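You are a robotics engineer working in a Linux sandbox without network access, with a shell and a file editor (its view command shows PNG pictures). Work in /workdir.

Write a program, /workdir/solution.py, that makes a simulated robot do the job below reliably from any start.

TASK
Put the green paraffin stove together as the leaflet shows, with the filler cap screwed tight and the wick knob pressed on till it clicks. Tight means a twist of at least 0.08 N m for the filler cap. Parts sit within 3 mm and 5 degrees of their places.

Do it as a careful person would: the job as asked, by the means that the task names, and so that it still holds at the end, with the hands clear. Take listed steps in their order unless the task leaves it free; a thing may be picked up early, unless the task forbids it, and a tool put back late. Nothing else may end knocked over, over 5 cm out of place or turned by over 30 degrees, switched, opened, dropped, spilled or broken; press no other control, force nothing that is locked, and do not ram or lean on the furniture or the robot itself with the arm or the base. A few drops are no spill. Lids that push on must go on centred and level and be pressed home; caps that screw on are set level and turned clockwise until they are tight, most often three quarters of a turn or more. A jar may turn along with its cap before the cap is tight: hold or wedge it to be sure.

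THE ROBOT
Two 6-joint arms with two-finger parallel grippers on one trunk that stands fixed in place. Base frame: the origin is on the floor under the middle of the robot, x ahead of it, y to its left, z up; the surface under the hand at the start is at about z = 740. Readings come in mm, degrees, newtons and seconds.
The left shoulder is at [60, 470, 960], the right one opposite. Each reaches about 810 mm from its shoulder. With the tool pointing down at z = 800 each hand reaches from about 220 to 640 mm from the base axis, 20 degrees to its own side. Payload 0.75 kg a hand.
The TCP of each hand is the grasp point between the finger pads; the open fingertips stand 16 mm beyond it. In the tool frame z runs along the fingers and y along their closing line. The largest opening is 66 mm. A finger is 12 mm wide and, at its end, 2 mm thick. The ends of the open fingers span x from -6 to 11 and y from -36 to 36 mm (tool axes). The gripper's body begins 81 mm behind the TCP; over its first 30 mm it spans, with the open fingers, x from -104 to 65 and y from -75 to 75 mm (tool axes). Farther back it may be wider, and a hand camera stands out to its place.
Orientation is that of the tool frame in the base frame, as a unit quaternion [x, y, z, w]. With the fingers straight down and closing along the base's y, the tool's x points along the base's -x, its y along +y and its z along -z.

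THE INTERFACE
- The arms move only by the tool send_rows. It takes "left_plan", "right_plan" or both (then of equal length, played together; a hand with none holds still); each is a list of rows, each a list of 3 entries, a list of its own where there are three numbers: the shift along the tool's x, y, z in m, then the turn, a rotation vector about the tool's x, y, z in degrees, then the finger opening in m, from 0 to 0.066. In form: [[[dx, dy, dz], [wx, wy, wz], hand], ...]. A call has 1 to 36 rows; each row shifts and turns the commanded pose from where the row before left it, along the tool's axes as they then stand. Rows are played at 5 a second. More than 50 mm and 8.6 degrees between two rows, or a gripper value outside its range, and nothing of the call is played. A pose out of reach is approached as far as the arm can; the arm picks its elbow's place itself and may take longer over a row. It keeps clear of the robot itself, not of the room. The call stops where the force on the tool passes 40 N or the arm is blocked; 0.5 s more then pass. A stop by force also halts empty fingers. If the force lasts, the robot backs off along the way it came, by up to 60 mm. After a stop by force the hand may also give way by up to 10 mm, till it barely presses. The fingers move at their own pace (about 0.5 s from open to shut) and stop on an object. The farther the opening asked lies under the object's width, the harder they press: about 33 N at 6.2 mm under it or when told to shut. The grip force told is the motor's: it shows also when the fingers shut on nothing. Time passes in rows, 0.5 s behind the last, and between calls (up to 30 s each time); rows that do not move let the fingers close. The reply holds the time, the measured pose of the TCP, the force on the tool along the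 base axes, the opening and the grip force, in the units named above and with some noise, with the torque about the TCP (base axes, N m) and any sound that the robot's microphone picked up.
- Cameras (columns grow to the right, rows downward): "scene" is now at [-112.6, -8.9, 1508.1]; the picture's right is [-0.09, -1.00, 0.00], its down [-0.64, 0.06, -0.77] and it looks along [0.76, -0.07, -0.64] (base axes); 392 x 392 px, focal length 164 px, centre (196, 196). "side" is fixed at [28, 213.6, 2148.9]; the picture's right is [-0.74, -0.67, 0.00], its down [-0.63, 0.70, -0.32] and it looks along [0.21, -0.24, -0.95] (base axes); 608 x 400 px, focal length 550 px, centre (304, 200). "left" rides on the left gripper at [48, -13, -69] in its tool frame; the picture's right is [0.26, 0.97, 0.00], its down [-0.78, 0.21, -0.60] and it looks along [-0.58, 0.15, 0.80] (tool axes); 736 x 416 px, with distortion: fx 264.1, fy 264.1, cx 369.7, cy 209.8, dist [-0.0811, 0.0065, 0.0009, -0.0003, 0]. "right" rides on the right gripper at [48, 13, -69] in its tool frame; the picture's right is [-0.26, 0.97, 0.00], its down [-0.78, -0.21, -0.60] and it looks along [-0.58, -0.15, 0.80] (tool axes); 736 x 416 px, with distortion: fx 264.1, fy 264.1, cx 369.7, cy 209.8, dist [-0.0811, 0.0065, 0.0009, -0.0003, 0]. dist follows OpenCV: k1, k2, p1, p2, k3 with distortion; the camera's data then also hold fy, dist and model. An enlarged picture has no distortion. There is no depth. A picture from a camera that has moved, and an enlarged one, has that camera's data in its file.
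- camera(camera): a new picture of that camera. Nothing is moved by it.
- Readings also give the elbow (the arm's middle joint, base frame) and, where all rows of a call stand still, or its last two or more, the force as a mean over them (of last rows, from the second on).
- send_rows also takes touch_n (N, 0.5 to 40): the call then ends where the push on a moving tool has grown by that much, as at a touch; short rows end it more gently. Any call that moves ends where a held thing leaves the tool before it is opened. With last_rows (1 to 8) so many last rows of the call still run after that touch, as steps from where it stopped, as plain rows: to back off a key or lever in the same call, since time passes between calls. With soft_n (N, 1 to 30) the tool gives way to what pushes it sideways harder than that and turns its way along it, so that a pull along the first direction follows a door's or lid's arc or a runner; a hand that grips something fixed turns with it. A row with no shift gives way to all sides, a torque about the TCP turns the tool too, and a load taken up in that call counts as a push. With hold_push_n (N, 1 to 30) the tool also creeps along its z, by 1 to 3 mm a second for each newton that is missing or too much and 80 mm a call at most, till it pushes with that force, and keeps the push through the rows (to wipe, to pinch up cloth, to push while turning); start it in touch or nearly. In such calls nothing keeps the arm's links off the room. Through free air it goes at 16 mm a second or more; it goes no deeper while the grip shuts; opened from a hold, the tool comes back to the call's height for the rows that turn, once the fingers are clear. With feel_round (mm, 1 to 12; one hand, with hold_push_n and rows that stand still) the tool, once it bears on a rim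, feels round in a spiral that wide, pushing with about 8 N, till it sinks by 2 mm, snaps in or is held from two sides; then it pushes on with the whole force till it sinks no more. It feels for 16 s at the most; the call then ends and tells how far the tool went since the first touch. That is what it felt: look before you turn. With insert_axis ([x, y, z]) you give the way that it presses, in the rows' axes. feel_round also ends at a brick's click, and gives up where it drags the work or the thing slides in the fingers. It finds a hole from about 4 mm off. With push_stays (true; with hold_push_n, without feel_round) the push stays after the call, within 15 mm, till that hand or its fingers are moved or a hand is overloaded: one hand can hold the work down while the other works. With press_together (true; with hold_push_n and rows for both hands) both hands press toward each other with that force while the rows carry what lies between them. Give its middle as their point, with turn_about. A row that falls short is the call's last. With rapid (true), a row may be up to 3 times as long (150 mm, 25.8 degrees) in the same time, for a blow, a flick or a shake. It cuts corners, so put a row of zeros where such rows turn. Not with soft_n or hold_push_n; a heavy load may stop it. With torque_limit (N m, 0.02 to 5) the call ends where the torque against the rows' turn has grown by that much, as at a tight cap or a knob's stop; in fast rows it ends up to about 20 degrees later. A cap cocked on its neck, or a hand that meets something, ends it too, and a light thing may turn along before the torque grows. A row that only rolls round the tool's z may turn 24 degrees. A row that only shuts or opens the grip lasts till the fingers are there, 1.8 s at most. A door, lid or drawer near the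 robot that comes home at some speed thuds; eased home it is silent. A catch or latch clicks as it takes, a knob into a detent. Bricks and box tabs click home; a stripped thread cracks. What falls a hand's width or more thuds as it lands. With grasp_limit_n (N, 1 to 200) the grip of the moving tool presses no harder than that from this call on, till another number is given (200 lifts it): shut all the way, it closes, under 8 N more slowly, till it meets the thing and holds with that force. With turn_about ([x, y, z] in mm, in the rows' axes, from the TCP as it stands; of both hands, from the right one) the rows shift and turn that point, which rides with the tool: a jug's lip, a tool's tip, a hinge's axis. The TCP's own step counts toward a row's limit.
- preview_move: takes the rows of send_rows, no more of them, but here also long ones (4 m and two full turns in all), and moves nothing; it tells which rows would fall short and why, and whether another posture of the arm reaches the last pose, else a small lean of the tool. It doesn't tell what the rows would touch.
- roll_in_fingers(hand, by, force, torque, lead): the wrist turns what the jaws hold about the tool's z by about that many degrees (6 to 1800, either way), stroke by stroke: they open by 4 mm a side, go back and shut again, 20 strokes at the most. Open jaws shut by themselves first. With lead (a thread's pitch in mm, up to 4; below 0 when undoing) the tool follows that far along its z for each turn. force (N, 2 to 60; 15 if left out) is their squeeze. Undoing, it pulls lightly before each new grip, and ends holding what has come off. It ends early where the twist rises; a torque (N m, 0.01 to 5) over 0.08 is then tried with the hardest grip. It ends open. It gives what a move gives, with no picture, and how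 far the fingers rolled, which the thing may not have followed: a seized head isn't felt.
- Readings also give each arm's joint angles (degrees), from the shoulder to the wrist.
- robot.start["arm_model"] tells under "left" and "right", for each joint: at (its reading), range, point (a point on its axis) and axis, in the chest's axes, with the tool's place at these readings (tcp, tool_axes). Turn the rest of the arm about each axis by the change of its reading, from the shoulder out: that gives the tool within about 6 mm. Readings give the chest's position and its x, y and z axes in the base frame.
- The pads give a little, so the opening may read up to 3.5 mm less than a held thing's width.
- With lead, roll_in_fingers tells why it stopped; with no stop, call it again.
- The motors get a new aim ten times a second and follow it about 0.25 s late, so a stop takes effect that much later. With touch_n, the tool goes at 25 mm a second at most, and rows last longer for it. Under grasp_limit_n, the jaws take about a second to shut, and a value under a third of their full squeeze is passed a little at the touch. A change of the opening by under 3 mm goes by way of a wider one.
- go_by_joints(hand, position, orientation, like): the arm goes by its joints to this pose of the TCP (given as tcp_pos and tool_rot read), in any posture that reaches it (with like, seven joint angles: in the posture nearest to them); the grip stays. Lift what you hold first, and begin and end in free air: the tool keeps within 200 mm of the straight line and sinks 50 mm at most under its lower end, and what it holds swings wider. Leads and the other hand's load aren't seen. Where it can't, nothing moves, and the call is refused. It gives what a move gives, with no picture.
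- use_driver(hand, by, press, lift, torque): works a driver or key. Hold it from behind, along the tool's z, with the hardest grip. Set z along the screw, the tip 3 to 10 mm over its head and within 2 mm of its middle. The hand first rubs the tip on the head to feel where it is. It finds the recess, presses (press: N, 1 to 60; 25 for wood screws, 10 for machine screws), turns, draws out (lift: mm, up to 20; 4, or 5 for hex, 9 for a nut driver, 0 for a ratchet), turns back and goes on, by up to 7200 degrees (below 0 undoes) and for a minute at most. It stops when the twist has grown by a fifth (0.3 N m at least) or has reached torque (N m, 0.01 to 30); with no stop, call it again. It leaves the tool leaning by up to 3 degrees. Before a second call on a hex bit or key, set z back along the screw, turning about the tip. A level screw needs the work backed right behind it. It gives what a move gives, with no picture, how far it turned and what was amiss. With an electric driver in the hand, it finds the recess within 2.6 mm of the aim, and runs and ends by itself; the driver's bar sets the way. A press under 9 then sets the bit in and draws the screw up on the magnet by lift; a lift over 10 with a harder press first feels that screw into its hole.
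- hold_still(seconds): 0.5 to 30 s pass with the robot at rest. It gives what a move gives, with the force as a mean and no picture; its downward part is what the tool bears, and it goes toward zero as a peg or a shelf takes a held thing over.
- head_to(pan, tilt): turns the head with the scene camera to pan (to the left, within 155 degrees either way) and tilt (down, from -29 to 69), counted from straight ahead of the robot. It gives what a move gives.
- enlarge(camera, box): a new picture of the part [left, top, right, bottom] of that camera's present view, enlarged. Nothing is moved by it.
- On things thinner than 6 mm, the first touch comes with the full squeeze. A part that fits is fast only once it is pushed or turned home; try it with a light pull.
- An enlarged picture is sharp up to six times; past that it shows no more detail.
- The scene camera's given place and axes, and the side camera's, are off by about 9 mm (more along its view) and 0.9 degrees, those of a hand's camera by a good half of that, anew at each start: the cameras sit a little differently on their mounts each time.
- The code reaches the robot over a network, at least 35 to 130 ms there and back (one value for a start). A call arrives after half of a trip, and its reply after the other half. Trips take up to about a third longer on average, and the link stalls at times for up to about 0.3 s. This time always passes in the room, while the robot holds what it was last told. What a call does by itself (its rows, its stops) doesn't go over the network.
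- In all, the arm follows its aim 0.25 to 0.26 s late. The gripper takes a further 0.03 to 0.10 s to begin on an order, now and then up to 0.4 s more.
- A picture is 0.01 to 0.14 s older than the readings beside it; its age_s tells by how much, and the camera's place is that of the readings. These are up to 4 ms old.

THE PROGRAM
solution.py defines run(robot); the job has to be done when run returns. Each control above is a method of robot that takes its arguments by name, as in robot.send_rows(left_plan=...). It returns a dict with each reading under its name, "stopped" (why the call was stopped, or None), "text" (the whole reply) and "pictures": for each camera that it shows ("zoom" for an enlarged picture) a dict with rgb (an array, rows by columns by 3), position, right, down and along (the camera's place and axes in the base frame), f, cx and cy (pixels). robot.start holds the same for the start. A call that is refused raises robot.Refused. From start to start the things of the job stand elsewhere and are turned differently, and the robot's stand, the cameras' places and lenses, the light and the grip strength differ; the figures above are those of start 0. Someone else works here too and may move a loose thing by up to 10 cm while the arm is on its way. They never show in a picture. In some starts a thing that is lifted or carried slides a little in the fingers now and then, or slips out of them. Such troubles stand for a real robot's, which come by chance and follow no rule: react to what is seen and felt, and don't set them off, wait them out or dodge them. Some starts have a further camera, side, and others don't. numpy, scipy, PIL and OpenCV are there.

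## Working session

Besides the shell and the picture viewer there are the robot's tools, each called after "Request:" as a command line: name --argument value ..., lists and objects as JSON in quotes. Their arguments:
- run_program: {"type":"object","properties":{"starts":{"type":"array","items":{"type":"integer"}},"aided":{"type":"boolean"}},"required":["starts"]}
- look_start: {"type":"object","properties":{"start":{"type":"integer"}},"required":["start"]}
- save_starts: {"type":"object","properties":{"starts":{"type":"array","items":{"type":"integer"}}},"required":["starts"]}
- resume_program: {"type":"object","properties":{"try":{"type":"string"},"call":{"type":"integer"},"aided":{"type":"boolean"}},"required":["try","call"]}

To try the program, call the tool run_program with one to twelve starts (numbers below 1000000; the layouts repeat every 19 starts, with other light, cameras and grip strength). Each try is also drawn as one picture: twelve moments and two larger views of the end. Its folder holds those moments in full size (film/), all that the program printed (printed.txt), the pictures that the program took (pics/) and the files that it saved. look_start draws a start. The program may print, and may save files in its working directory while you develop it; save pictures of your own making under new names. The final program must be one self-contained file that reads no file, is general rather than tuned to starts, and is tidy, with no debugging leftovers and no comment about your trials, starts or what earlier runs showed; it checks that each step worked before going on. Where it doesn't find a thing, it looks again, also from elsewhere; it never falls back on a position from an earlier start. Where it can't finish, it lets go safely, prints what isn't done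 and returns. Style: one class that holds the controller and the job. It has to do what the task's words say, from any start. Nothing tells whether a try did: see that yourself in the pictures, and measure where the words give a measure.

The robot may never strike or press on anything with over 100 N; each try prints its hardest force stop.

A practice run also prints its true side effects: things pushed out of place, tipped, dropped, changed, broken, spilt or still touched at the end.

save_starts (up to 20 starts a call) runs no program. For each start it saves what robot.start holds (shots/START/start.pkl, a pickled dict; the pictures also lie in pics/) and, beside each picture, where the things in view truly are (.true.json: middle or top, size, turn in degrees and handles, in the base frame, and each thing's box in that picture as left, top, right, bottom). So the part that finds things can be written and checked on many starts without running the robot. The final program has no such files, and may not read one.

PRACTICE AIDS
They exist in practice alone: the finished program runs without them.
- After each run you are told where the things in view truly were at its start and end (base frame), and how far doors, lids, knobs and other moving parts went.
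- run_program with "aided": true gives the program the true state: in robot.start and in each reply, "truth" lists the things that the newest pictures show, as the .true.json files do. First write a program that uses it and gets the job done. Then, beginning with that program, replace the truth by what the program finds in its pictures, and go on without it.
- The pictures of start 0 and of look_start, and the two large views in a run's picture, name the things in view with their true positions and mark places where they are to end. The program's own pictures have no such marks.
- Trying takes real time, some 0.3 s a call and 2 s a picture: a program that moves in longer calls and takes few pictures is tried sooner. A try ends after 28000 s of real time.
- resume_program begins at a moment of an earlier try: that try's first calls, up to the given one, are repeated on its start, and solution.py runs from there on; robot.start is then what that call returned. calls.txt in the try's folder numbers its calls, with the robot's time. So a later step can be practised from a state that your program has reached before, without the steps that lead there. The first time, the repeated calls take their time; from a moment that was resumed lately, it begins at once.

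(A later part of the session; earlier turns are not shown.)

```bash
cd /workdir && cat src/30_see.py src/40_cal.py
```

```text
    # -------------------------------------------------------------------- pictures

    def snap(self, arm, points=None):
        """Picture of the hand camera, enlarged on these points or showing all it can."""
        height, width = arm.lens["rgb"].shape[:2]
        low, high = np.zeros(2), np.array([width, height], float)
        if points is not None:
            c = apply(inverse(self.tool(arm) @ arm.mount), points)
            x = np.clip(c[:, :2] / np.maximum(c[:, 2:], 5), -1.6, 1.6)
            r2 = (x ** 2).sum(1, keepdims=True)
            k1, k2 = arm.lens.get("dist", (0, 0))[:2]
            u = x * (1 + k1 * r2 + k2 * r2 ** 2) * arm.lens["f"] + [arm.lens["cx"], arm.lens["cy"]]
            u = np.clip(u, low, high)
            half = high / 2 * np.clip((np.ptp(u, axis=0) / high).max(), 1 / 5, 1)
            middle = np.clip((u.min(0) + u.max(0)) / 2, half, high - half)
            low, high = middle - half, middle + half
        shot = self.robot.enlarge(camera=arm.name, box=[int(round(v)) for v in np.r_[low, high]])
        view = self.prepare(shot["pictures"]["zoom"])
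        view.arm, view.opening = arm, self.reply[arm.name + "_gripper_width"]
        view.q = self.backward(arm, view.pose @ inverse(arm.given_mount))
        if view.q is None:
            view.q = self.joints(arm)
        view.tool = self.tool(arm, view.q)
        view.pose = view.tool @ arm.mount
        return view

    def prepare(self, picture):
        image = cv2.GaussianBlur(np.asarray(picture["rgb"], np.float32), (0, 0), 0.8)
        green = (image[..., 1] - image[..., 0]) / (image.sum(2) + 40)
        return Record(image=image, green=green, f=picture["f"], pose=self.given_pose(picture),
                      centre=np.array([picture["cx"], picture["cy"]]) - 0.5,
                      size=np.array(image.shape[1::-1]), arm=None, clear=None)

    @staticmethod
    def pixels(view, points, T=None):
        """Where points (given in frame T) show in a view."""
        c = apply(inverse(view.pose) if T is None else inverse(view.pose) @ T, points)
        return c[..., :2] / np.maximum(c[..., 2:], 1.0) * view.f + view.centre

    @staticmethod
    def inside(view, u, margin=3):
        return np.all((u > margin) & (u < view.size - 1 - margin), axis=-1)

    @staticmethod
    def sample(image, u):
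        u = np.asarray(u, np.float32)
        flat = u.reshape(-1, u.shape[-2], 2)
        values = cv2.remap(image, flat, None, cv2.INTER_LINEAR, borderMode=cv2.BORDER_REPLICATE)
        return values.reshape(u.shape[:-1] + image.shape[2:])

    # ---------------------------------------------------------- outlines and fitting

    @staticmethod
    def behind_tubes(points, eye, tubes):
        """Which points these tubes hide from the eye (all in the tubes' frame)."""
        hidden = np.zeros(len(points), bool)
        ray = eye - points
        rise = np.where(np.abs(ray[:, 2]) < 1e-6, 1e-6, ray[:, 2])
        flat = np.maximum((ray[:, :2] ** 2).sum(1), 1e-9)
        for t in tubes:
            ends = np.sort([(t.low + 0.05 - points[:, 2]) / rise, (t.high - 0.05 - points[:, 2]) / rise], 0)
            first, last = np.maximum(ends[0], 0), np.minimum(ends[1], 1)
            start = points[:, :2] - t.at[:2]
            nearest = np.clip(-(start * ray[:, :2]).sum(1) / flat, first, last)
            r = [np.linalg.norm(start + s[:, None] * ray[:, :2], axis=1) for s in (nearest, first, last)]
            hidden |= (first < last) & (r[0] < t.radius - 0.1) & (np.maximum(r[1], r[2]) > t.bore + 0.1)
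        return hidden

    @staticmethod
    def behind_fingers(view, points):
        """Which points (base frame) the view's own fingers hide."""
        hidden = np.zeros(len(points), bool)
        if view.arm is None:
            return hidden
        to_tool = inverse(view.tool)
        for side in (-1, 1):
            fold = lambda p: apply(to_tool, p) * [1, side, 1] - [0, view.opening / 2, 0]
            here, there = (fold(p) @ FINGER_FACES[:, :3].T - FINGER_FACES[:, 3]
                           for p in (points, view.pose[:3, 3]))
            cross = here / np.where(np.abs(here - there) < 1e-9, 1e-9, here - there)
            enter = np.where((here > 0) & (there <= 0), cross, 0).max(1)
            leave = np.where((here <= 0) & (there > 0), cross, 1).min(1)
            hidden |= (enter < leave) & ~((here > 0) & (there > 0)).any(1)
        return hidden

    def outline(self, shape, T, view, screens=()):
        """Points and directions, in its own frame, of the edges that a shape at T shows."""
        eye = apply(inverse(T), view.pose[:3, 3])
        points, along = [], []
        for t in shape.tubes:
            for code, r, z in (("t", t.radius, t.high), ("i", t.bore, t.high), ("b", t.radius, t.low)):
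                if code in t.edges:
                    e = ring(int(14 + 7 * np.sqrt(r)))
                    points.append(t.at + r * e + UP * z)
                    along.append(np.cross(UP, e))
            to_eye = (eye - t.at)[:2]
            if "s" in t.edges and np.linalg.norm(to_eye) > 1.2 * t.radius:
                spread = np.degrees(np.arccos(t.radius / np.linalg.norm(to_eye)))
                count = int(3 + (t.high - t.low) / 3.5)
                heights = t.low + (t.high - t.low) * (np.arange(count) + 0.5) / count
                for angle in (-spread, spread):
                    foot = t.at + t.radius * turn(2, angle) @ unit(np.r_[to_eye, 0])
                    points.append(foot + np.outer(heights, UP))
                    along.append(np.tile(UP, (count, 1)))
        for a, b in shape.lines:
            count = int(4 + np.linalg.norm(b - a) / 2.5)
            points.append(a + np.outer((np.arange(count) + 0.5) / count, b - a))
            along.append(np.tile(unit(b - a), (count, 1)))
        points, along = np.concatenate(points), np.concatenate(along)
        world = apply(T, points)
        seen = self.inside(view, self.pixels(view, world)) & ~self.behind_tubes(points, eye, shape.tubes)
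        if shape.tubes:
            seen &= ~self.behind_fingers(view, world)
        for other, S in screens:
            seen &= ~self.behind_tubes(apply(inverse(S), world), apply(inverse(S), view.pose[:3, 3]), other.tubes)
        return points[seen], along[seen]

    def normals(self, view, points, along, T):
        u = self.pixels(view, points, T)
        tangent = unit(self.pixels(view, points + 0.1 * along, T) - u)
        return u, np.c_[tangent[:, 1], -tangent[:, 0]]

    def find_edges(self, view, u, normal, reach):
        """Offsets and strengths of the four clearest edges on each normal."""
        s = np.arange(-int(2 * reach) - 3, int(2 * reach) + 4) / 2
        tangent = np.c_[-normal[:, 1], normal[:, 0]]
        left, middle, right = (self.sample(view.image, (u + o * tangent)[:, None] + s[:, None] * normal[:, None])
                               for o in (-1.5, 0, 1.5))
        mean = (left + middle + right) / 3
        across = np.linalg.norm(mean[:, 4:] - mean[:, :-4], axis=2)
        sideways = np.linalg.norm(right - left, axis=2)[:, 3:-3] / 1.5
        a, b, c = across[:, :-2], across[:, 1:-1], across[:, 2:]
        strength = np.where((b >= a) & (b > c), np.maximum(b - 1.2 * sideways - 2, 0), 0)
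        offset = s[3:-3] + 0.25 * (a - c) / np.minimum(a - 2 * b + c, -1e-6)
        best = np.argsort(-strength, axis=1)[:, :4]
        return np.take_along_axis(offset, best, 1), np.take_along_axis(strength, best, 1)

    def edge_rows(self, shape, T, view, reach, screens):
        """For each point of the outline: how it moves with the pose, the edges within reach of
        it and their clarity, and that reach and the noise in pixels."""
        points, along = self.outline(shape, T, view, screens)
        if len(points) < 8:
            return None
        u, normal = self.normals(view, points, along, T)
        scale = view.f / np.linalg.norm(apply(T, points) - view.pose[:3, 3], axis=1)
        window = np.maximum(reach * scale, 1.8)
        offset, strength = self.find_edges(view, u, normal, window.max())
        J = np.stack([((self.pixels(view, points - shape.pivot, T @ pose(p=shape.pivot) @ nudge(e)) - u)
                       * normal).sum(1) / 0.01 for e in 0.01 * np.eye(6)], 1)
        return J, offset, strength / (strength + 12), window, 0.45 + 0.1 * scale

    def refine(self, shape, T, views, prior, spread, reaches, screens=()):
        """Pulls a shape's pose onto the edges in some views; spread is the doubt about the prior.
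        The support is the share of the outline that ends up on an edge."""
        stiffness, pivot = np.diag(1 / np.square(spread)), pose(p=shape.pivot)
        fit = Record(pose=T, support=0.0, count=0, information=np.zeros((6, 6)))
        for reach in reaches:
            rows = list(filter(None, (self.edge_rows(shape, fit.pose, view, reach, screens) for view in views)))
            if not rows:
                break
            J, offset, clarity, window, noise = map(np.concatenate, zip(*rows))
            strayed, d = difference(prior @ pivot, fit.pose @ pivot), np.zeros(6)
            for share in (0.6, 0.45, 0.3, 0.25, 0.2):
                miss = offset - (J @ d)[:, None]
                weight = clarity / (1 + (miss / np.maximum(share * window, noise)[:, None]) ** 2) ** 2
                pick = weight.argmax(1)[:, None]
                weight, found = (np.take_along_axis(v, pick, 1)[:, 0] for v in (weight, offset))
                weighted = J.T * (weight / (2 * noise) ** 2)
                fit.information = weighted @ J
                d = np.linalg.solve(fit.information + stiffness, weighted @ found - stiffness @ strayed)
            fit.pose = fit.pose @ pivot @ nudge(d) @ inverse(pivot)
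            on_edge = (np.abs(offset - (J @ d)[:, None]) < 1.5 * noise[:, None]) * np.minimum(2.5 * clarity, 1)
            fit.support, fit.count = on_edge.max(1).mean(), len(J)
        return fit
    # ----------------------------------------------------------------- calibration

    def ortho(self, view, image, height, corner, shape, step):
        """A picture laid onto a level plane, and the mask of what it covers."""
        x, y = np.meshgrid(*(corner[k] + step * np.arange(shape[k]) for k in (0, 1)), indexing="ij")
        points = np.dstack([x, y, np.full(x.shape, height)])
        u = self.pixels(view, points)
        return self.sample(image, u), self.inside(view, u), points

    def spot_tank(self, view, floor, around, reach):
        """Rough place of the tank, a green disc with a bare middle, and how well it matches."""
        step, half = 4.0, 31
        size = int(reach / step) + half
        corner = np.array(around[:2]) - step * size
        green, covered, _ = self.ortho(view, view.green, floor + 62, corner, (2 * size + 1,) * 2, step)
        r = step * np.hypot(*np.mgrid[-half:half + 1, -half:half + 1])
        zones = [(r < 46, -0.4), ((r > 60) & (r < 98), 0.5), ((r > 110) & (r < 122), -0.1)]
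        template = sum(weight * zone / zone.sum() for zone, weight in zones).astype(np.float32)
        greenness = (np.clip((green - 0.015) / 0.02, -1, 1) * covered).astype(np.float32)
        score = cv2.matchTemplate(greenness, template, cv2.TM_CCORR)
        peak = np.unravel_index(score.argmax(), score.shape)
        return np.r_[corner + step * (np.array(peak) + half), floor], score.max()

    def find_tank(self):
        """Finds the tank roughly with the head camera, turning the head if need be."""
        floor = 740.0 + BOARD_THICKNESS
        for pan, tilt in ((5, 52), (35, 50), (-30, 50), (0, 35)):
            self.reply = self.robot.head_to(pan=pan, tilt=tilt)
            size = self.robot.start["pictures"]["scene"]["rgb"].shape[0]
            shot = self.robot.enlarge(camera="scene", box=[size // 4] * 2 + [3 * size // 4] * 2)
            place, score = self.spot_tank(self.prepare(shot["pictures"]["zoom"]), floor, (480, 0), 520)
            if score > 0.55:
                self.tank = self.board = pose(p=place)
                return
        raise Trouble("the tank isn't to be seen")

    def aim(self, arm, target, R, distance):
        """Tool pose of orientation R whose camera sees the target between the fingertips."""
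        sight = R @ arm.mount[:3, :3] @ unit(np.array([0.05, -0.27, 1]) * [-arm.side, 1, 1])
        return pose(R, target - distance * sight - R @ arm.mount[:3, 3]), sight

    def calibration_postures(self, arm, count):
        """Postures, as unlike each other as may be, that look at the tank from safely above."""
        target, columns, found = apply(self.tank, [0, 0, 65]), self.ground(), []
        for _ in range(6000):
            heading, lean, roll = self.random.uniform([-180, 0, -180], [180, 50, 180])
            R = turn(2, heading) @ turn(1, lean) @ turn(2, roll) @ TOOL_DOWN
            distance = self.random.uniform(190, 420)
            T, sight = self.aim(arm, target, R, distance)
            q = self.solve(arm, T, 6)
            if q is not None and sight[2] < -0.55 and self.clearance(arm, T, columns) > 35:
                found.append((distance, q))
        if len(found) < count:
            raise Trouble("the %s hand can't get a look at the tank" % arm.name)
        found = np.array([q for _, q in sorted(found, key=lambda f: f[0])[:max(len(found) // 2, count)]])
        scaled = found * [1.5, 1, 0.7, 1, 0.8, 0.3]
        chosen = [np.abs(found[:, 3:6:2]).sum(1).argmin()]
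        while len(chosen) < count:
            chosen.append(np.linalg.norm(scaled[:, None] - scaled[chosen], axis=2).min(1).argmax())
        return sorted(found[chosen], key=lambda q: q[5])

    def sight_tank(self, arm, doubt):
        """Fits the tank in a new picture, however far off the arm's model still is."""
        edge = apply(self.tank, np.r_[ring(12) * (108 + doubt) + UP * 50, ring(12) * 85 + UP * 90])
        view = self.snap(arm, edge)
        place, score = self.spot_tank(view, self.tank[2, 3], self.tank[:3, 3], 90)
        start, fits = pose(self.tank[:3, :3], place), []
        for yaw in (0, -7, 7, -14, 14) + tuple(range(20, 345, 8)):
            T = start @ pose(turn(2, yaw))
            fits.append(self.refine(TANK_SHAPE, T, [view], T, [20, 20, 20, 6, 6, 6],
                                    (9, 7, 5, 4, 3, 2, 1.5, 1, 0.6, 0.5)))
            if fits[-1].support > 0.75 or score < 0.3:
                break
        return view, max(fits, key=lambda fit: fit.support)

    def sight_fingers(self, arm):
        """Ties the camera to the fingers, by their edges in its picture."""
        view = self.snap(arm, apply(self.tool(arm), block((-12, 16), (-48, 48), (-15, 20))))
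        shape = finger_shape(view.opening)
        fit = self.refine(shape, view.tool, [view], view.tool, [2.5, 2.5, 2, 0.7, 0.7, 2.5],
                          (4, 3, 2, 1.2, 0.7, 0.4, 0.3))
        if fit.support > 0.6:
            self.add_sighting(view, fit, shape)

    def calibrate(self):
        """Finds the joints' true zeros, the cameras' true mounts and the tank's pose."""
        self.sightings, self.rough_tank, self.model = [], self.tank, np.zeros(40)
        for arm in self.arms:
            good = 0
            for q in self.calibration_postures(arm, 11):
                self.travel(arm, q)
                view, fit = self.sight_tank(arm, 45 if good < 3 else 12)
                if fit.support > 0.62 and fit.count > 200:
                    good += 1
                    self.add_sighting(view, fit, TANK_SHAPE)
                    if good in (5, 7):
                        self.sight_fingers(arm)
            if good < 5:
                raise Trouble("the %s hand camera can't make out the tank" % arm.name)

    def add_sighting(self, view, fit, shape):
        pivot = pose(p=shape.pivot)
        doubt = np.linalg.inv(fit.information + 1e-4 * np.eye(6)) + np.diag(np.square([0.25] * 3 + [0.08] * 3))
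        self.sightings.append(Record(arm=view.arm, q=view.q, shape=shape, pivot=pivot,
                                     seen=inverse(view.pose) @ fit.pose @ pivot,
                                     whiten=np.linalg.inv(np.linalg.cholesky(doubt))))
        self.adjust()

    def set_model(self, x):
        self.tank = self.board = self.rough_tank @ pose(turn(2, x[3]), x[:3])
        for arm, v in zip(self.arms, x[4:].reshape(2, 18)):
            arm.offsets, arm.mount = v[:6], arm.given_mount @ nudge(v[6:12])
            arm.base = pose(p=arm.shoulder) @ nudge(v[12:]) @ pose(p=-arm.shoulder)

    def misfits(self, x):
        self.set_model(x)
        return np.array([s.whiten @ difference(
            (self.tool(s.arm, s.q) if s.shape is TANK_SHAPE else np.eye(4)) @ s.arm.mount @ s.seen,
            (self.tank if s.shape is TANK_SHAPE else np.eye(4)) @ s.pivot) for s in self.sightings])

    def adjust(self):
        """Robust least squares of the model over all sightings."""
        per_arm = [1.5, 1.0, 1.2, 3, 2.5, 3] + [4, 4, 6, 1.2, 1.2, 1.2] + [1.5, 1.5, 1.5, 0.15, 0.15, 0.1]
        stiffness = np.diag(1 / np.square([40, 40, 10, 8] + 2 * per_arm))
        x = self.model
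        for step in range(5):
            r = self.misfits(x)
            if step in (0, 2):
                J = np.stack([(self.misfits(x + e) - r).ravel() / 0.01 for e in 0.01 * np.eye(40)], 1)
            weight = np.repeat(1 / (1 + (r ** 2).sum(1) / 16) if step > 1 else np.ones(len(r)), 6)
            x = x - np.linalg.solve((J.T * weight) @ J + stiffness, (J.T * weight) @ r.ravel() + stiffness @ x)
        self.model = x
        self.set_model(x)
```

```bash
cd /workdir && cat src/50_plan.py src/60_find.py
```

```text
    # ---------------------------------------------------------------- keeping clear

    def things(self, without=None):
        """The shapes and poses of the tank and of all parts found."""
        things = [(TANK_SHAPE, self.tank)] if without is not TANK_SHAPE else []
        return things + [(part.kind.shape, self.place_of(part)) for part in self.parts
                         if part.pose is not None and part is not without]

    def place_of(self, part):
        for arm in self.arms:
            if arm.held is part:
                return self.tool(arm) @ arm.grip
        return part.pose

    def obstacles(self, without=None):
        """All that stands on the board, the tank's chocks and the posts' holders included."""
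        return self.columns(self.things(without) + [(CHOCKS, self.board)] + [(HOLDER, T) for T in self.holders])

    @staticmethod
    def columns(things):
        """Shapes as upright columns: x, y, radius, bore and top of each."""
        columns = []
        for shape, T in things:
            slant = np.hypot(T[0, 2], T[1, 2])
            for t in shape.tubes:
                count = int(slant * (t.high - t.low) / 8)
                for height in np.linspace(t.high, t.low, count + 1):
                    x, y, z = apply(T, t.at + UP * height)
                    columns.append((x, y, t.radius, t.bore * (count == 0), z + slant * t.radius))
        return np.array(columns)

    def ground(self, without=None):
        """The obstacles; while a part is missing, all ground counts as being as high as a post."""
        if all(part.pose is not None for part in self.parts):
            return self.obstacles(without)
        return np.r_[self.obstacles(without), [[*self.tank[:2, 3], 520, 0, self.tank[2, 3] + 115]]]

    def levels(self, points):
        """The height of the surface under each point: the tank's deck, the board or the table."""
        flat = apply(inverse(self.board), points)[:, :2]
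        off_board = np.any((flat < BOARD[:, 0]) | (flat > BOARD[:, 1]), axis=1)
        on_tank = np.linalg.norm(flat, axis=1) < TANK[1].radius
        return self.tank[2, 3] + DECK * on_tank - BOARD_THICKNESS * off_board

    def room(self, points, columns):
        """The least distance from these points to the columns or to the leaflet."""
        r = np.hypot(points[:, :1] - columns[:, 0], points[:, 1:2] - columns[:, 1])
        beside = np.maximum(r - columns[:, 2], np.where(columns[:, 3] > 0, columns[:, 3] - r, -99))
        above = points[:, 2:] - columns[:, 4]
        distance = np.where((beside > 0) & (above > 0), np.hypot(beside, above), np.maximum(beside, above))
        x, y, z = apply(inverse(self.board), points).T
        return min(distance.min(), np.max([215 + 0.33 * z - x, np.abs(y) - 290, z - 265], axis=0).min())

    @staticmethod
    def finger_points(opening):
        return FINGER_POINTS + np.outer(np.repeat([-1, 1], len(FINGER_POINTS) // 2), [0, opening / 2, 0])

    @staticmethod
    def hull(kind):
        """Points around a part, in its own frame."""
        return np.concatenate([t.at + t.radius * ring(int(3 + t.radius / 2.5)) + UP * z
                               for t in kind.shape.tubes[:4] for z in (t.low, t.high)])

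    def clearance(self, arm, T, columns):
        """Room around the hand, and around what it holds, at this tool pose."""
        points = [self.finger_points(arm.opening if arm.held is None else arm.held.kind.width), BODY_POINTS]
        if arm.held is not None:
            points.append(apply(arm.grip, self.hull(arm.held.kind)))
        points = apply(T, np.concatenate(points))
        return min(self.room(points, columns), points[:, 2].min() - self.tank[2, 3])

    def raised(self, arm, q, height):
        """Path from a posture that lifts the tool without turning it, drawing in where the reach ends."""
        T, path = self.tool(arm, q), [q]
        inward = unit((arm.shoulder - T[:3, 3] + WRIST * T[:3, 2]) * [1, 1, 0])
        for rise in np.linspace(0, height, int(height / 16) + 2)[1:] if height > 1 else []:
            for _ in range(25):
                q = self.solve(arm, lifted(T, rise), -5)
                if q is not None:
                    path.append(q)
                    break
                T = pose(p=3 * inward) @ T
        return path

    def free_height(self, arm, q, columns, ends):
        """The least height, at or over a posture, with room to travel; near the ends of the way,
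        given as pose and clearance, less room will do."""
        best = (-TRAVEL_ROOM / 2, None)
        for T in (self.tool(arm, above) for above in self.raised(arm, q, 300)):
            wanted = min([TRAVEL_ROOM] + [room - 2 + 0.3 * np.linalg.norm((T - E)[:2, 3])
                                          + 18 * np.abs(T - E)[:3, :3].max() for E, room in ends])
            spare = self.clearance(arm, T, columns) - wanted
            if spare >= 0:
                return T[2, 3]
            if spare > best[0]:
                best = (spare, T[2, 3])
        if best[1] is None:
            raise Trouble("there is no free way for the %s hand" % arm.name)
        return best[1]

    def travel(self, arm, goal):
        """Goes to a posture through free air, no higher than it takes to clear what is in the way."""
        self.make_way(arm)
        columns, start, pace = self.ground(arm.held), self.joints(arm), 30 if arm.held is None else 18
        ends = [(T, self.clearance(arm, T, columns)) for T in (self.tool(arm, start), self.tool(arm, goal))]
        line = [start] + self.sweep(arm, [start, goal], pace)
        heights = np.array([self.free_height(arm, q, columns, ends) for q in line])
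        heights = np.max([heights, np.r_[heights[1:], 0], np.r_[0, heights[:-1]]], axis=0)
        heights = np.minimum(np.maximum.accumulate(heights), np.maximum.accumulate(heights[::-1])[::-1])
        lifts = [self.raised(arm, q, height - self.tool(arm, q)[2, 3]) for q, height in zip(line, heights)]
        corners = lifts[0] + [lift[-1] for lift in lifts] + lifts[-1][::-1]
        self.follow(arm, self.sweep(arm, corners, 1.3 * pace))

    def make_way(self, arm):
        """Parks the other arm before this one moves."""
        other = self.arms[arm is self.arms[0]]
        if self.active is other:
            self.travel(other, PARKED)
        self.active = arm

    # ------------------------------------------------------------- choosing a grasp

    @staticmethod
    def grasp(hold, heading, lean):
        """Tool pose in a part's frame, leaning towards the heading, the camera on its low side."""
        return pose(turn(2, heading)) @ pose(turn(1, -lean) @ TOOL_DOWN, hold) @ pose(p=-PAD)

    @staticmethod
    def headings(kind, hold, place, leeway):
        """The ways, in its own frame, that a hand may lean towards a part at this place."""
        if kind is SUPPORT:
            return np.array([60, 180, 300]) + (0 if hold[0] > 0 else 180)
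        downhill = np.degrees(np.arctan2(-place[2, 1], -place[2, 0])) * (tilt(place) > 10)
        steps = (180, 12) if tilt(place) > LYING else (12, 4)
        return downhill + np.arange(0, 360, steps[leeway > 0])

    def strain(self, arm, kind, T, rise, columns, leeway=0.0):
        """How awkward a tool pose is to work at, and to leave straight upward; inf if impossible."""
        lean, slope = 180 - tilt(T), abs(T[2, 1])
        straddles = slope ** 2 < 1 - ((kind.width + 2.5) / (kind.width + kind.gap)) ** 2
        postures = [self.solve(arm, T, -min(leeway, 3)) if lean < 75 and straddles else None]
        if postures[0] is None:
            return np.inf
        postures.append(self.solve(arm, lifted(T, rise), -2 - min(leeway, 3)))
        if postures[1] is None:
            return np.inf
        body = apply(T, BODY_POINTS)
        fingers = apply(T, self.finger_points(kind.width + min(kind.gap, NARROW_GAP)))
        room = leeway + min(self.room(fingers, columns), self.room(body, columns) - 4,
                            body[:, 2].min() - self.tank[2, 3] - 4)
        if room < 2 or (self.levels(fingers) - fingers[:, 2]).max() > 1.5 + leeway:
            return np.inf
        q = np.array(postures)
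        slack = np.minimum(q - JOINT_LOW, JOINT_HIGH - q).min()
        stretch = max(EASY_ELBOW - q[:, 2].min(), 0)
        return (60 / min(room, 20) + 1.2 * max(8 - slack, 0) + stretch / 2.5 + (stretch / 9) ** 2
                + abs(q[0, 3]) / 12 + abs(q[0, 5]) / 60 + lean / 10 + (lean / 30) ** 4 + 40 * slope)

    def options(self, part, place, rise, leeway=0.0):
        """For each arm, hold and lean, the best heading to handle the part at this place.  A part
        that has fallen over is taken at leans that allow the hand to stand it up.  With leeway,
        the margins shrink and the hold is higher."""
        kind, columns, found = part.kind, self.obstacles(part), {}
        leans = range(-90, 91, 5) if tilt(part.pose) > LYING else range(0, kind.lean + 1, 5)
        for arm, hold, lean in product(self.arms, kind.holds, leans):
            point = hold + UP * leeway
            cost, heading = min((self.strain(arm, kind, place @ self.grasp(point, h, lean), rise, columns, leeway), h)
                                for h in self.headings(kind, hold, place, leeway))
            if cost < np.inf:
                found[arm.name, hold, lean] = Record(arm=arm, hold=point, lean=lean, heading=heading, cost=cost)
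        return found

    @staticmethod
    def pair(picks, puts):
        """The cheapest way to pick up and put down with one grasp, and what it costs."""
        costs = {key: pick.cost + puts[key].cost for key, pick in picks.items() if key in puts}
        key = min(costs, key=costs.get, default=None)
        return (np.inf, None) if key is None else (costs[key], picks[key])

    def free_spots(self, part, radius):
        """Places on the board, between the two arms, with so much room for a part."""
        columns, spots = self.obstacles(part) * [1, 1, 1, 0, 1], []
        inset = min(radius, 45) + 8
        for x in np.arange(BOARD[0][0] + inset, BOARD[0][1] - inset, 12):
            for y in np.arange(BOARD[1][0] + inset, BOARD[1][1] - inset, 12):
                place = self.board @ pose(p=(x, y, 0))
                far = max(np.linalg.norm((place[:3, 3] - arm.shoulder)[:2]) for arm in self.arms)
                room = self.room(place[None, :3, 3], columns) - radius
                if room > 10:
                    spots.append((far - 2.5 * min(room, 40), place))
        chosen = []
        for _, place in sorted(spots, key=lambda spot: spot[0]):
            if len(chosen) < 5 and all(np.linalg.norm((place - other)[:2, 3]) > 45 for other in chosen):
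                chosen.append(place)
        return chosen

    def plan(self, part, seat):
        """The grasp for the next move of a part, and the spot to relay it by, if it needs one."""
        for leeway in (0.0, 1.5, 3.0, 4.5):
            picks = self.options(part, part.pose, self.way_out(part, part.pose), leeway)
            puts = self.options(part, seat, self.way_out(part, seat))
            if part.kind is CAP:
                least = min((abs(put.lean) for put in puts.values()), default=0)
                puts = {key: put for key, put in puts.items() if put.lean == least}
            best, spot = self.pair(picks, puts), None
            for place in self.relay_places(part) if picks and best[0] > RELAY_COST + 12 else ():
                there = self.options(part, place, 25)
                first, second = self.pair(picks, there), self.pair(there, puts)
                cost = max(first[0], second[0]) + RELAY_COST * (1 + part.relays)
                if cost < best[0]:
                    best, spot = (cost, first[1]), place
            if best[1] is not None:
                break
        return Record(part=part, cost=best[0], way=best[1], spot=spot)

    def relay_places(self, part):
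        """Poses on the board to leave a part in: standing, or lying another way if it has fallen over."""
        radius, length = part.kind.rim
        places = self.free_spots(part, radius)
        for spot in self.free_spots(part, np.hypot(radius, length / 2))[:3] if tilt(part.pose) > LYING else ():
            places += [tipped(heading, 90, spot[:3, 3] + UP * radius, length / 2) for heading in range(0, 360, 30)]
        return places

    def way_out(self, part, place):
        """How far a part at this place must rise straight up to be free of what is around it."""
        columns = self.obstacles(part)
        off_axis = np.hypot(*(columns[:, :2] - place[:2, 3]).T)
        near = (off_axis < part.kind.rim[0] + 4) | (off_axis < columns[:, 2] + part.kind.rim[0] + 2) & (columns[:, 3] == 0)
        return np.r_[columns[near, 4] - place[2, 3], 0].max() + 14

    # ------------------------------------------------------------ finding the parts

    def look_at(self, target, size, earlier=(), without=None):
        """Takes a free hand to where it sees the target, from a side unlike the earlier views'."""
        columns, choices = self.ground(), []
        for arm in (arm for arm in self.arms if arm.held is None):
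            toward = np.degrees(np.arctan2(*(target - arm.shoulder)[1::-1]))
            for roll in (0, -35, 35, -70, 70, -110, 110):
                for lean in range(-30, 31, 10):
                    R = turn(2, toward + roll) @ turn(1, -lean) @ TOOL_DOWN
                    for distance in 110 + 1.6 * size + np.array([0, 35, 70, 120, 180]):
                        T, sight = self.aim(arm, target, R, distance)
                        q = self.solve(arm, T, 3)
                        if q is None:
                            continue
                        alike = sum(max(0, 1 - angle_between(sight, target - view.pose[:3, 3]) / 45)
                                    for view in earlier)
                        choices.append((abs(angle_between(sight, -UP) - 15) / 20 + distance / 120 + 5 * alike
                                        + abs(roll) / 200 + 0.8 * (arm is not self.active), arm, T, q))
        for _, arm, T, q in sorted(choices, key=lambda choice: choice[0]):
            eye = (T @ arm.mount)[:3, 3]
            hidden = any(self.behind_tubes(apply(inverse(S), [target]), apply(inverse(S), eye), shape.tubes)[0]
                         for shape, S in self.things(without)) if without is not None else False
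            if not hidden and self.clearance(arm, T, columns) > TRAVEL_ROOM:
                self.travel(arm, q)
                if arm.opening < FULL_OPENING:
                    self.set_fingers(arm, FULL_OPENING)
                return arm
        raise Trouble("no hand can get a look at a place")

    def view_field(self, target, earlier):
        """A picture of the ground around a target, from a side not yet used for it."""
        arm = self.look_at(target, 105, [view for view in earlier if np.allclose(view.target, target, atol=30)])
        view = self.snap(arm, target + block((-105, 105), (-105, 105), (-25, 55)))
        view.target = target
        return view

    @staticmethod
    def own_spread(T, spread):
        """Doubts along and about the base axes, in the axes of T."""
        return np.sqrt(np.square(spread).reshape(2, 3) @ T[:3, :3] ** 2).ravel()

    def measure(self, part, view, guess, spread, reach=3.0):
        """Fits a part near a guessed pose; a poor fit is tried again a wall's thickness aside."""
        spread = self.own_spread(guess, spread)
        reaches = [r for r in (9, 6, 4, 3, 2, 1.3, 0.8, 0.5, 0.35) if r <= reach]
        shape, screens = part.kind.shape, self.things(part) + [(HOLDER, guess)] * part.in_holder
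        fit = self.refine(shape, guess, [view], guess, spread, reaches, screens)
        for _ in range(2):
            if not 0.22 < fit.support < 0.68:
                break
            other = max((self.refine(shape, fit.pose @ pose(p=shift), [view], guess, spread, reaches[-4:], screens)
                         for shift in np.r_[1.9 * ring(5), [2.2 * UP, -2.2 * UP]]), key=lambda fit: fit.support)
            if other.support < fit.support + 0.02:
                break
            fit = other
        return fit

    def close_up(self, arm, part, margin=6):
        points = self.hull(part.kind)
        return self.snap(arm, apply(self.place_of(part), points + margin * unit(points - part.kind.shape.pivot)))
```

```bash
cd /workdir && cat src/62_locate.py
```

```text
    def clear_view(self, view):
        """Mask of the pixels that the view's own fingers leave free."""
        if view.clear is None:
            u = np.dstack(np.meshgrid(*(np.arange(2, n, 4) for n in view.size)))
            rays = np.dstack([(u - view.centre) / view.f, np.ones(u.shape[:2])])
            hidden = self.behind_fingers(view, apply(view.pose, 300 * rays.reshape(-1, 3)))
            hidden = cv2.dilate(hidden.reshape(u.shape[:2]).astype(np.float32), np.ones((3, 3)))
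            view.clear = 1 - cv2.resize(hidden, tuple(int(n) for n in view.size))
        return view.clear

    @staticmethod
    def field(image, feature, step):
        """How strongly a picture shows, at each place, a perforation, a streak of bare steel or an
        edge; edges are complex numbers with twice their normals' angles."""
        if feature == "dots":
            shade = cv2.GaussianBlur(np.log(image.sum(2) + 30), (0, 0), 0.8)
            xx, yy, xy = (cv2.Sobel(shade, -1, *order) / 8 for order in ((2, 0), (0, 2), (1, 1)))
            pit = cv2.dilate(np.maximum(xx + yy - np.hypot(xx - yy, 2 * xy), 0), np.ones((5, 5)))
            return pit ** 2 / (pit ** 2 + 0.012 ** 2)
        if feature == "steel":
            pallor = np.log((image[..., 2] + 20) / (image[..., 0] + 20))
            streak = cv2.morphologyEx(pallor, cv2.MORPH_TOPHAT, np.ones((13, 13)))
            return streak ** 2 / (streak ** 2 + 0.15 ** 2)
        slope = cv2.Sobel(image, -1, 0, 1) + 1j * cv2.Sobel(image, -1, 1, 0)
        return (slope ** 2).sum(2) / ((np.abs(slope) ** 2).sum(2) + (30 * step) ** 2)

    @staticmethod
    def stencil(kind, heading, step):
        """The field of a part seen from above, standing or else lying along a heading; what
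        lies around a lying part counts against it."""
        radius, length = kind.rim
        half = int((radius if heading is None else np.hypot(radius + 8, length + 5)) / step) + 3
        x, y = step * np.mgrid[-half:half + 1, -half:half + 1]
        near = lambda distance: np.exp(-np.square(distance / step))
        if heading is None:
            band = near(np.hypot(x, y) - radius) * np.exp(2j * np.arctan2(y, x))
            return band / np.abs(band).sum()
        axis = np.exp(1j * np.radians(heading))
        along, across = np.abs(((x + 1j * y) / axis).real), np.abs(((x + 1j * y) / axis).imag)
        if kind.name in MARKINGS:
            beyond = np.maximum(along - MARKINGS[kind.name][1] / 2, across - radius + 1)
            inner, outer = beyond < 0, np.abs(beyond - 5) < 3
            return inner / inner.sum() - 0.7 * outer / outer.sum()
        inner, outer = along < length / 2, np.abs(along - 0.75 * length - 5) < length / 4
        return near(across - radius) * (0.7 * outer - inner) * axis ** 2 / (near(across - radius) * inner).sum()

    def candidates(self, part, views, level, lying=False):
        """The free places on a level where a part's stencils match best: match, place, heading."""
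        radius, length = part.kind.rim
        feature = MARKINGS[part.kind.name][0] if lying and part.kind.name in MARKINGS else "edges"
        headings = range(0, 180, 5) if lying else [None]
        step = 1.0 if lying or radius < 20 else 1.5
        height = level + (length if not lying else radius if feature == "edges" else 1.7 * radius)
        corner = apply(self.board, [20, 0, 0])[:2] - SEARCHED - radius
        shape = tuple((2 * (SEARCHED + radius) / step).astype(int))
        blend = lambda a, b: cv2.filter2D(np.float32(a), -1, np.float32(b), borderType=cv2.BORDER_CONSTANT)
        field, weight = np.zeros(shape, complex), np.zeros(shape)
        for view in views:
            image, covered, points = self.ortho(view, view.image, height, corner, shape, step)
            sight = points - view.pose[:3, 3]
            trust = covered * self.sample(self.clear_view(view), self.pixels(view, points)) * unit(sight)[..., 2] ** 4
            field += trust * self.field(image, feature, step)
            weight += trust
        matches = []
        for stencil in (self.stencil(part.kind, heading, step) for heading in headings):
            match = blend(field.real, stencil.real) + blend(field.imag, stencil.imag)
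            matches.append(match / (0.35 + blend(weight, np.abs(stencil) / np.abs(stencil).sum())))
        score = cv2.GaussianBlur(cv2.dilate(np.max(matches, 0), np.ones((3, 3))), (0, 0), 0.7)
        peaks = np.argwhere((score == cv2.dilate(score, np.ones((9, 9)))) & (score > 0.08))
        columns, found = self.columns(self.things(part)), []
        columns = columns[columns[:, 4] > level + 1]
        for i, j in sorted(peaks, key=lambda peak: -score[tuple(peak)]):
            place = np.r_[corner + step * np.array([i, j]), level]
            foot = place + np.r_[radius * ring(12) * (not lying), [UP]] - 10 * UP
            if len(found) < 10 and self.room(foot, columns) > -4 and level in self.levels(place + 8 * ring(4)):
                found.append((score[i, j], place, headings[np.argmax([match[i, j] for match in matches])]))
        return found

    def confirm(self, part, views, T):
        """Fits a part near T in each view that shows it; the support is that of all of them."""
        fits = [self.measure(part, view, T, [2.5, 2.5, 0.6, 0.3, 0.3, 4], 3) for view in views]
        agreed = sum(fit.support * fit.count for fit in fits) / (sum(fit.count for fit in fits) + 10)
        return Record(pose=max(fits, key=lambda fit: fit.support ** 2 * fit.count).pose, support=agreed)

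    def turn_of_holes(self, views, place):
        """The turn of the pot support at which its three holes show the wood beneath."""
        total = np.zeros(360)
        for view in views:
            u = self.pixels(view, place + SOCKET_CIRCLE * ring(360) + UP)
            warmth = self.sample(view.image, u[None])[0] @ [1, 0, -1]
            spot = warmth - np.maximum(np.roll(warmth, 7), np.roll(warmth, -7))
            total += np.maximum(spot, 0) * self.inside(view, u)
        return (total + np.roll(total, 1) + np.roll(total, -1)).reshape(3, 120).sum(0).argmax()

    def spot_standing(self, part, views, levels):
        """The fit of a part standing on one of these levels or on its seat, if the views show it so."""
        places = [(match, place) for level in levels for match, place, _ in self.candidates(part, views, level)]
        if part.goal is not None:
            places += [(0.3, apply(self.tank @ part.goal, UP * rise)) for rise in (-6, -3, 0, 3, part.kind.entry)]
        best, found = 0.87, None
        for match, place in sorted(places, key=lambda place: -place[0]):
            if match + 0.8 > best:
                yaw = self.turn_of_holes(views, place) if part.kind is SUPPORT else 0
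                fit = self.confirm(part, views, pose(turn(2, yaw), place))
                if fit.support > 0.44 and match + fit.support > best:
                    best, found = match + fit.support, fit
        return found

    def spot_fallen(self, part, views, levels):
        """The fit of a part lying or leaning on one of these levels, if the views show it so."""
        (radius, length), guesses = part.kind.rim, []
        middle = max(t.high for t in part.kind.shape.tubes) / 2
        for level in levels:
            for match, place, heading in self.candidates(part, views, level, True)[:3]:
                guesses += [(match, tipped(heading + end, 90, place + UP * radius, middle + shift), 2)
                            for end in range(0, 360, 90 if part.kind is WIDE else 180)
                            for shift in ((-7, 0) if part.kind is POST else (0,)) if match > 0.25]
            for match, place, _ in self.candidates(part, views, level)[:3] if length < 20 else ():
                guesses += [(match, tipped(heading, 25, place + UP * (length + 5), length), 10)
                            for heading in range(0, 360, 60)]
        fits = []
        for match, T, doubt in guesses:
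            fit = self.refine(part.kind.shape, T, views, T, self.own_spread(T, [4, 4, doubt / 2.5, doubt, doubt, 4]),
                              (6, 5, 4, 3, 2, 1.5, 1), self.things(part))
            fits.append((match / 2 + fit.support * fit.count / (fit.count + 60), match, fit.pose))
        fits = [(match, self.confirm(part, views, T)) for _, match, T in sorted(fits, key=lambda fit: -fit[0])[:4]]
        self.dbg = fits
        fits = [(match / 2 + fit.support, fit) for match, fit in fits if fit.support > 0.35]
        score, fit = max(fits, key=lambda fit: fit[0], default=(0, None))
        return fit if score > 0.65 else None

    def locate(self, part, views, thorough):
        """Gives a part the pose at which the views show it; a thorough search allows for a fall."""
        levels = self.tank[2, 3] + np.array([0, -BOARD_THICKNESS, DECK] if thorough else [0])
        fits = [self.spot_standing(part, views, levels)]
        if thorough and not (fits[0] and fits[0].support > 0.72):
            fits.append(self.spot_fallen(part, views, levels))
        if any(fits):
            part.pose = max(filter(None, fits), key=lambda fit: fit.support).pose

    def look_around(self, part, target):
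        """Looks for a part, standing or fallen, in two pictures of the ground around a target."""
        views, part.pose = [], None
        for _ in range(2):
            views.append(self.view_field(target, views))
        self.locate(part, views, True)

    def missing(self):
        return sorted((part for part in self.parts if part.pose is None), key=lambda part: -part.kind.rim[0])

    def find_parts(self):
        """Looks for the missing parts, around their last places and then all over the board."""
        fields, views = [apply(self.board, field) for field in FIELDS], []
        for part in self.missing():
            if part.last is not None:
                self.look_around(part, part.last)
        for attempt in range(4):
            if not self.missing():
                break
            for target in fields[::-1] if self.active is self.arms[0] else fields:
                views.append(self.view_field(target, views))
            for thorough in (False, True):
                for part in self.missing():
                    self.locate(part, views, thorough)
                    if thorough and part.pose is not None:
                        self.look_around(part, apply(part.pose, UP * part.kind.rim[1] / 2))
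        for part in self.missing():
            print("The %s isn't to be found." % part.kind.name)
            return False
        self.holders = self.holders or [part.pose for part in self.parts if part.in_holder]
        return True

    def lose(self, part):
        """Notes that a part isn't where it was thought to be."""
        part.last = np.r_[self.place_of(part)[:2, 3], self.tank[2, 3] + 25]
        part.pose = None
```

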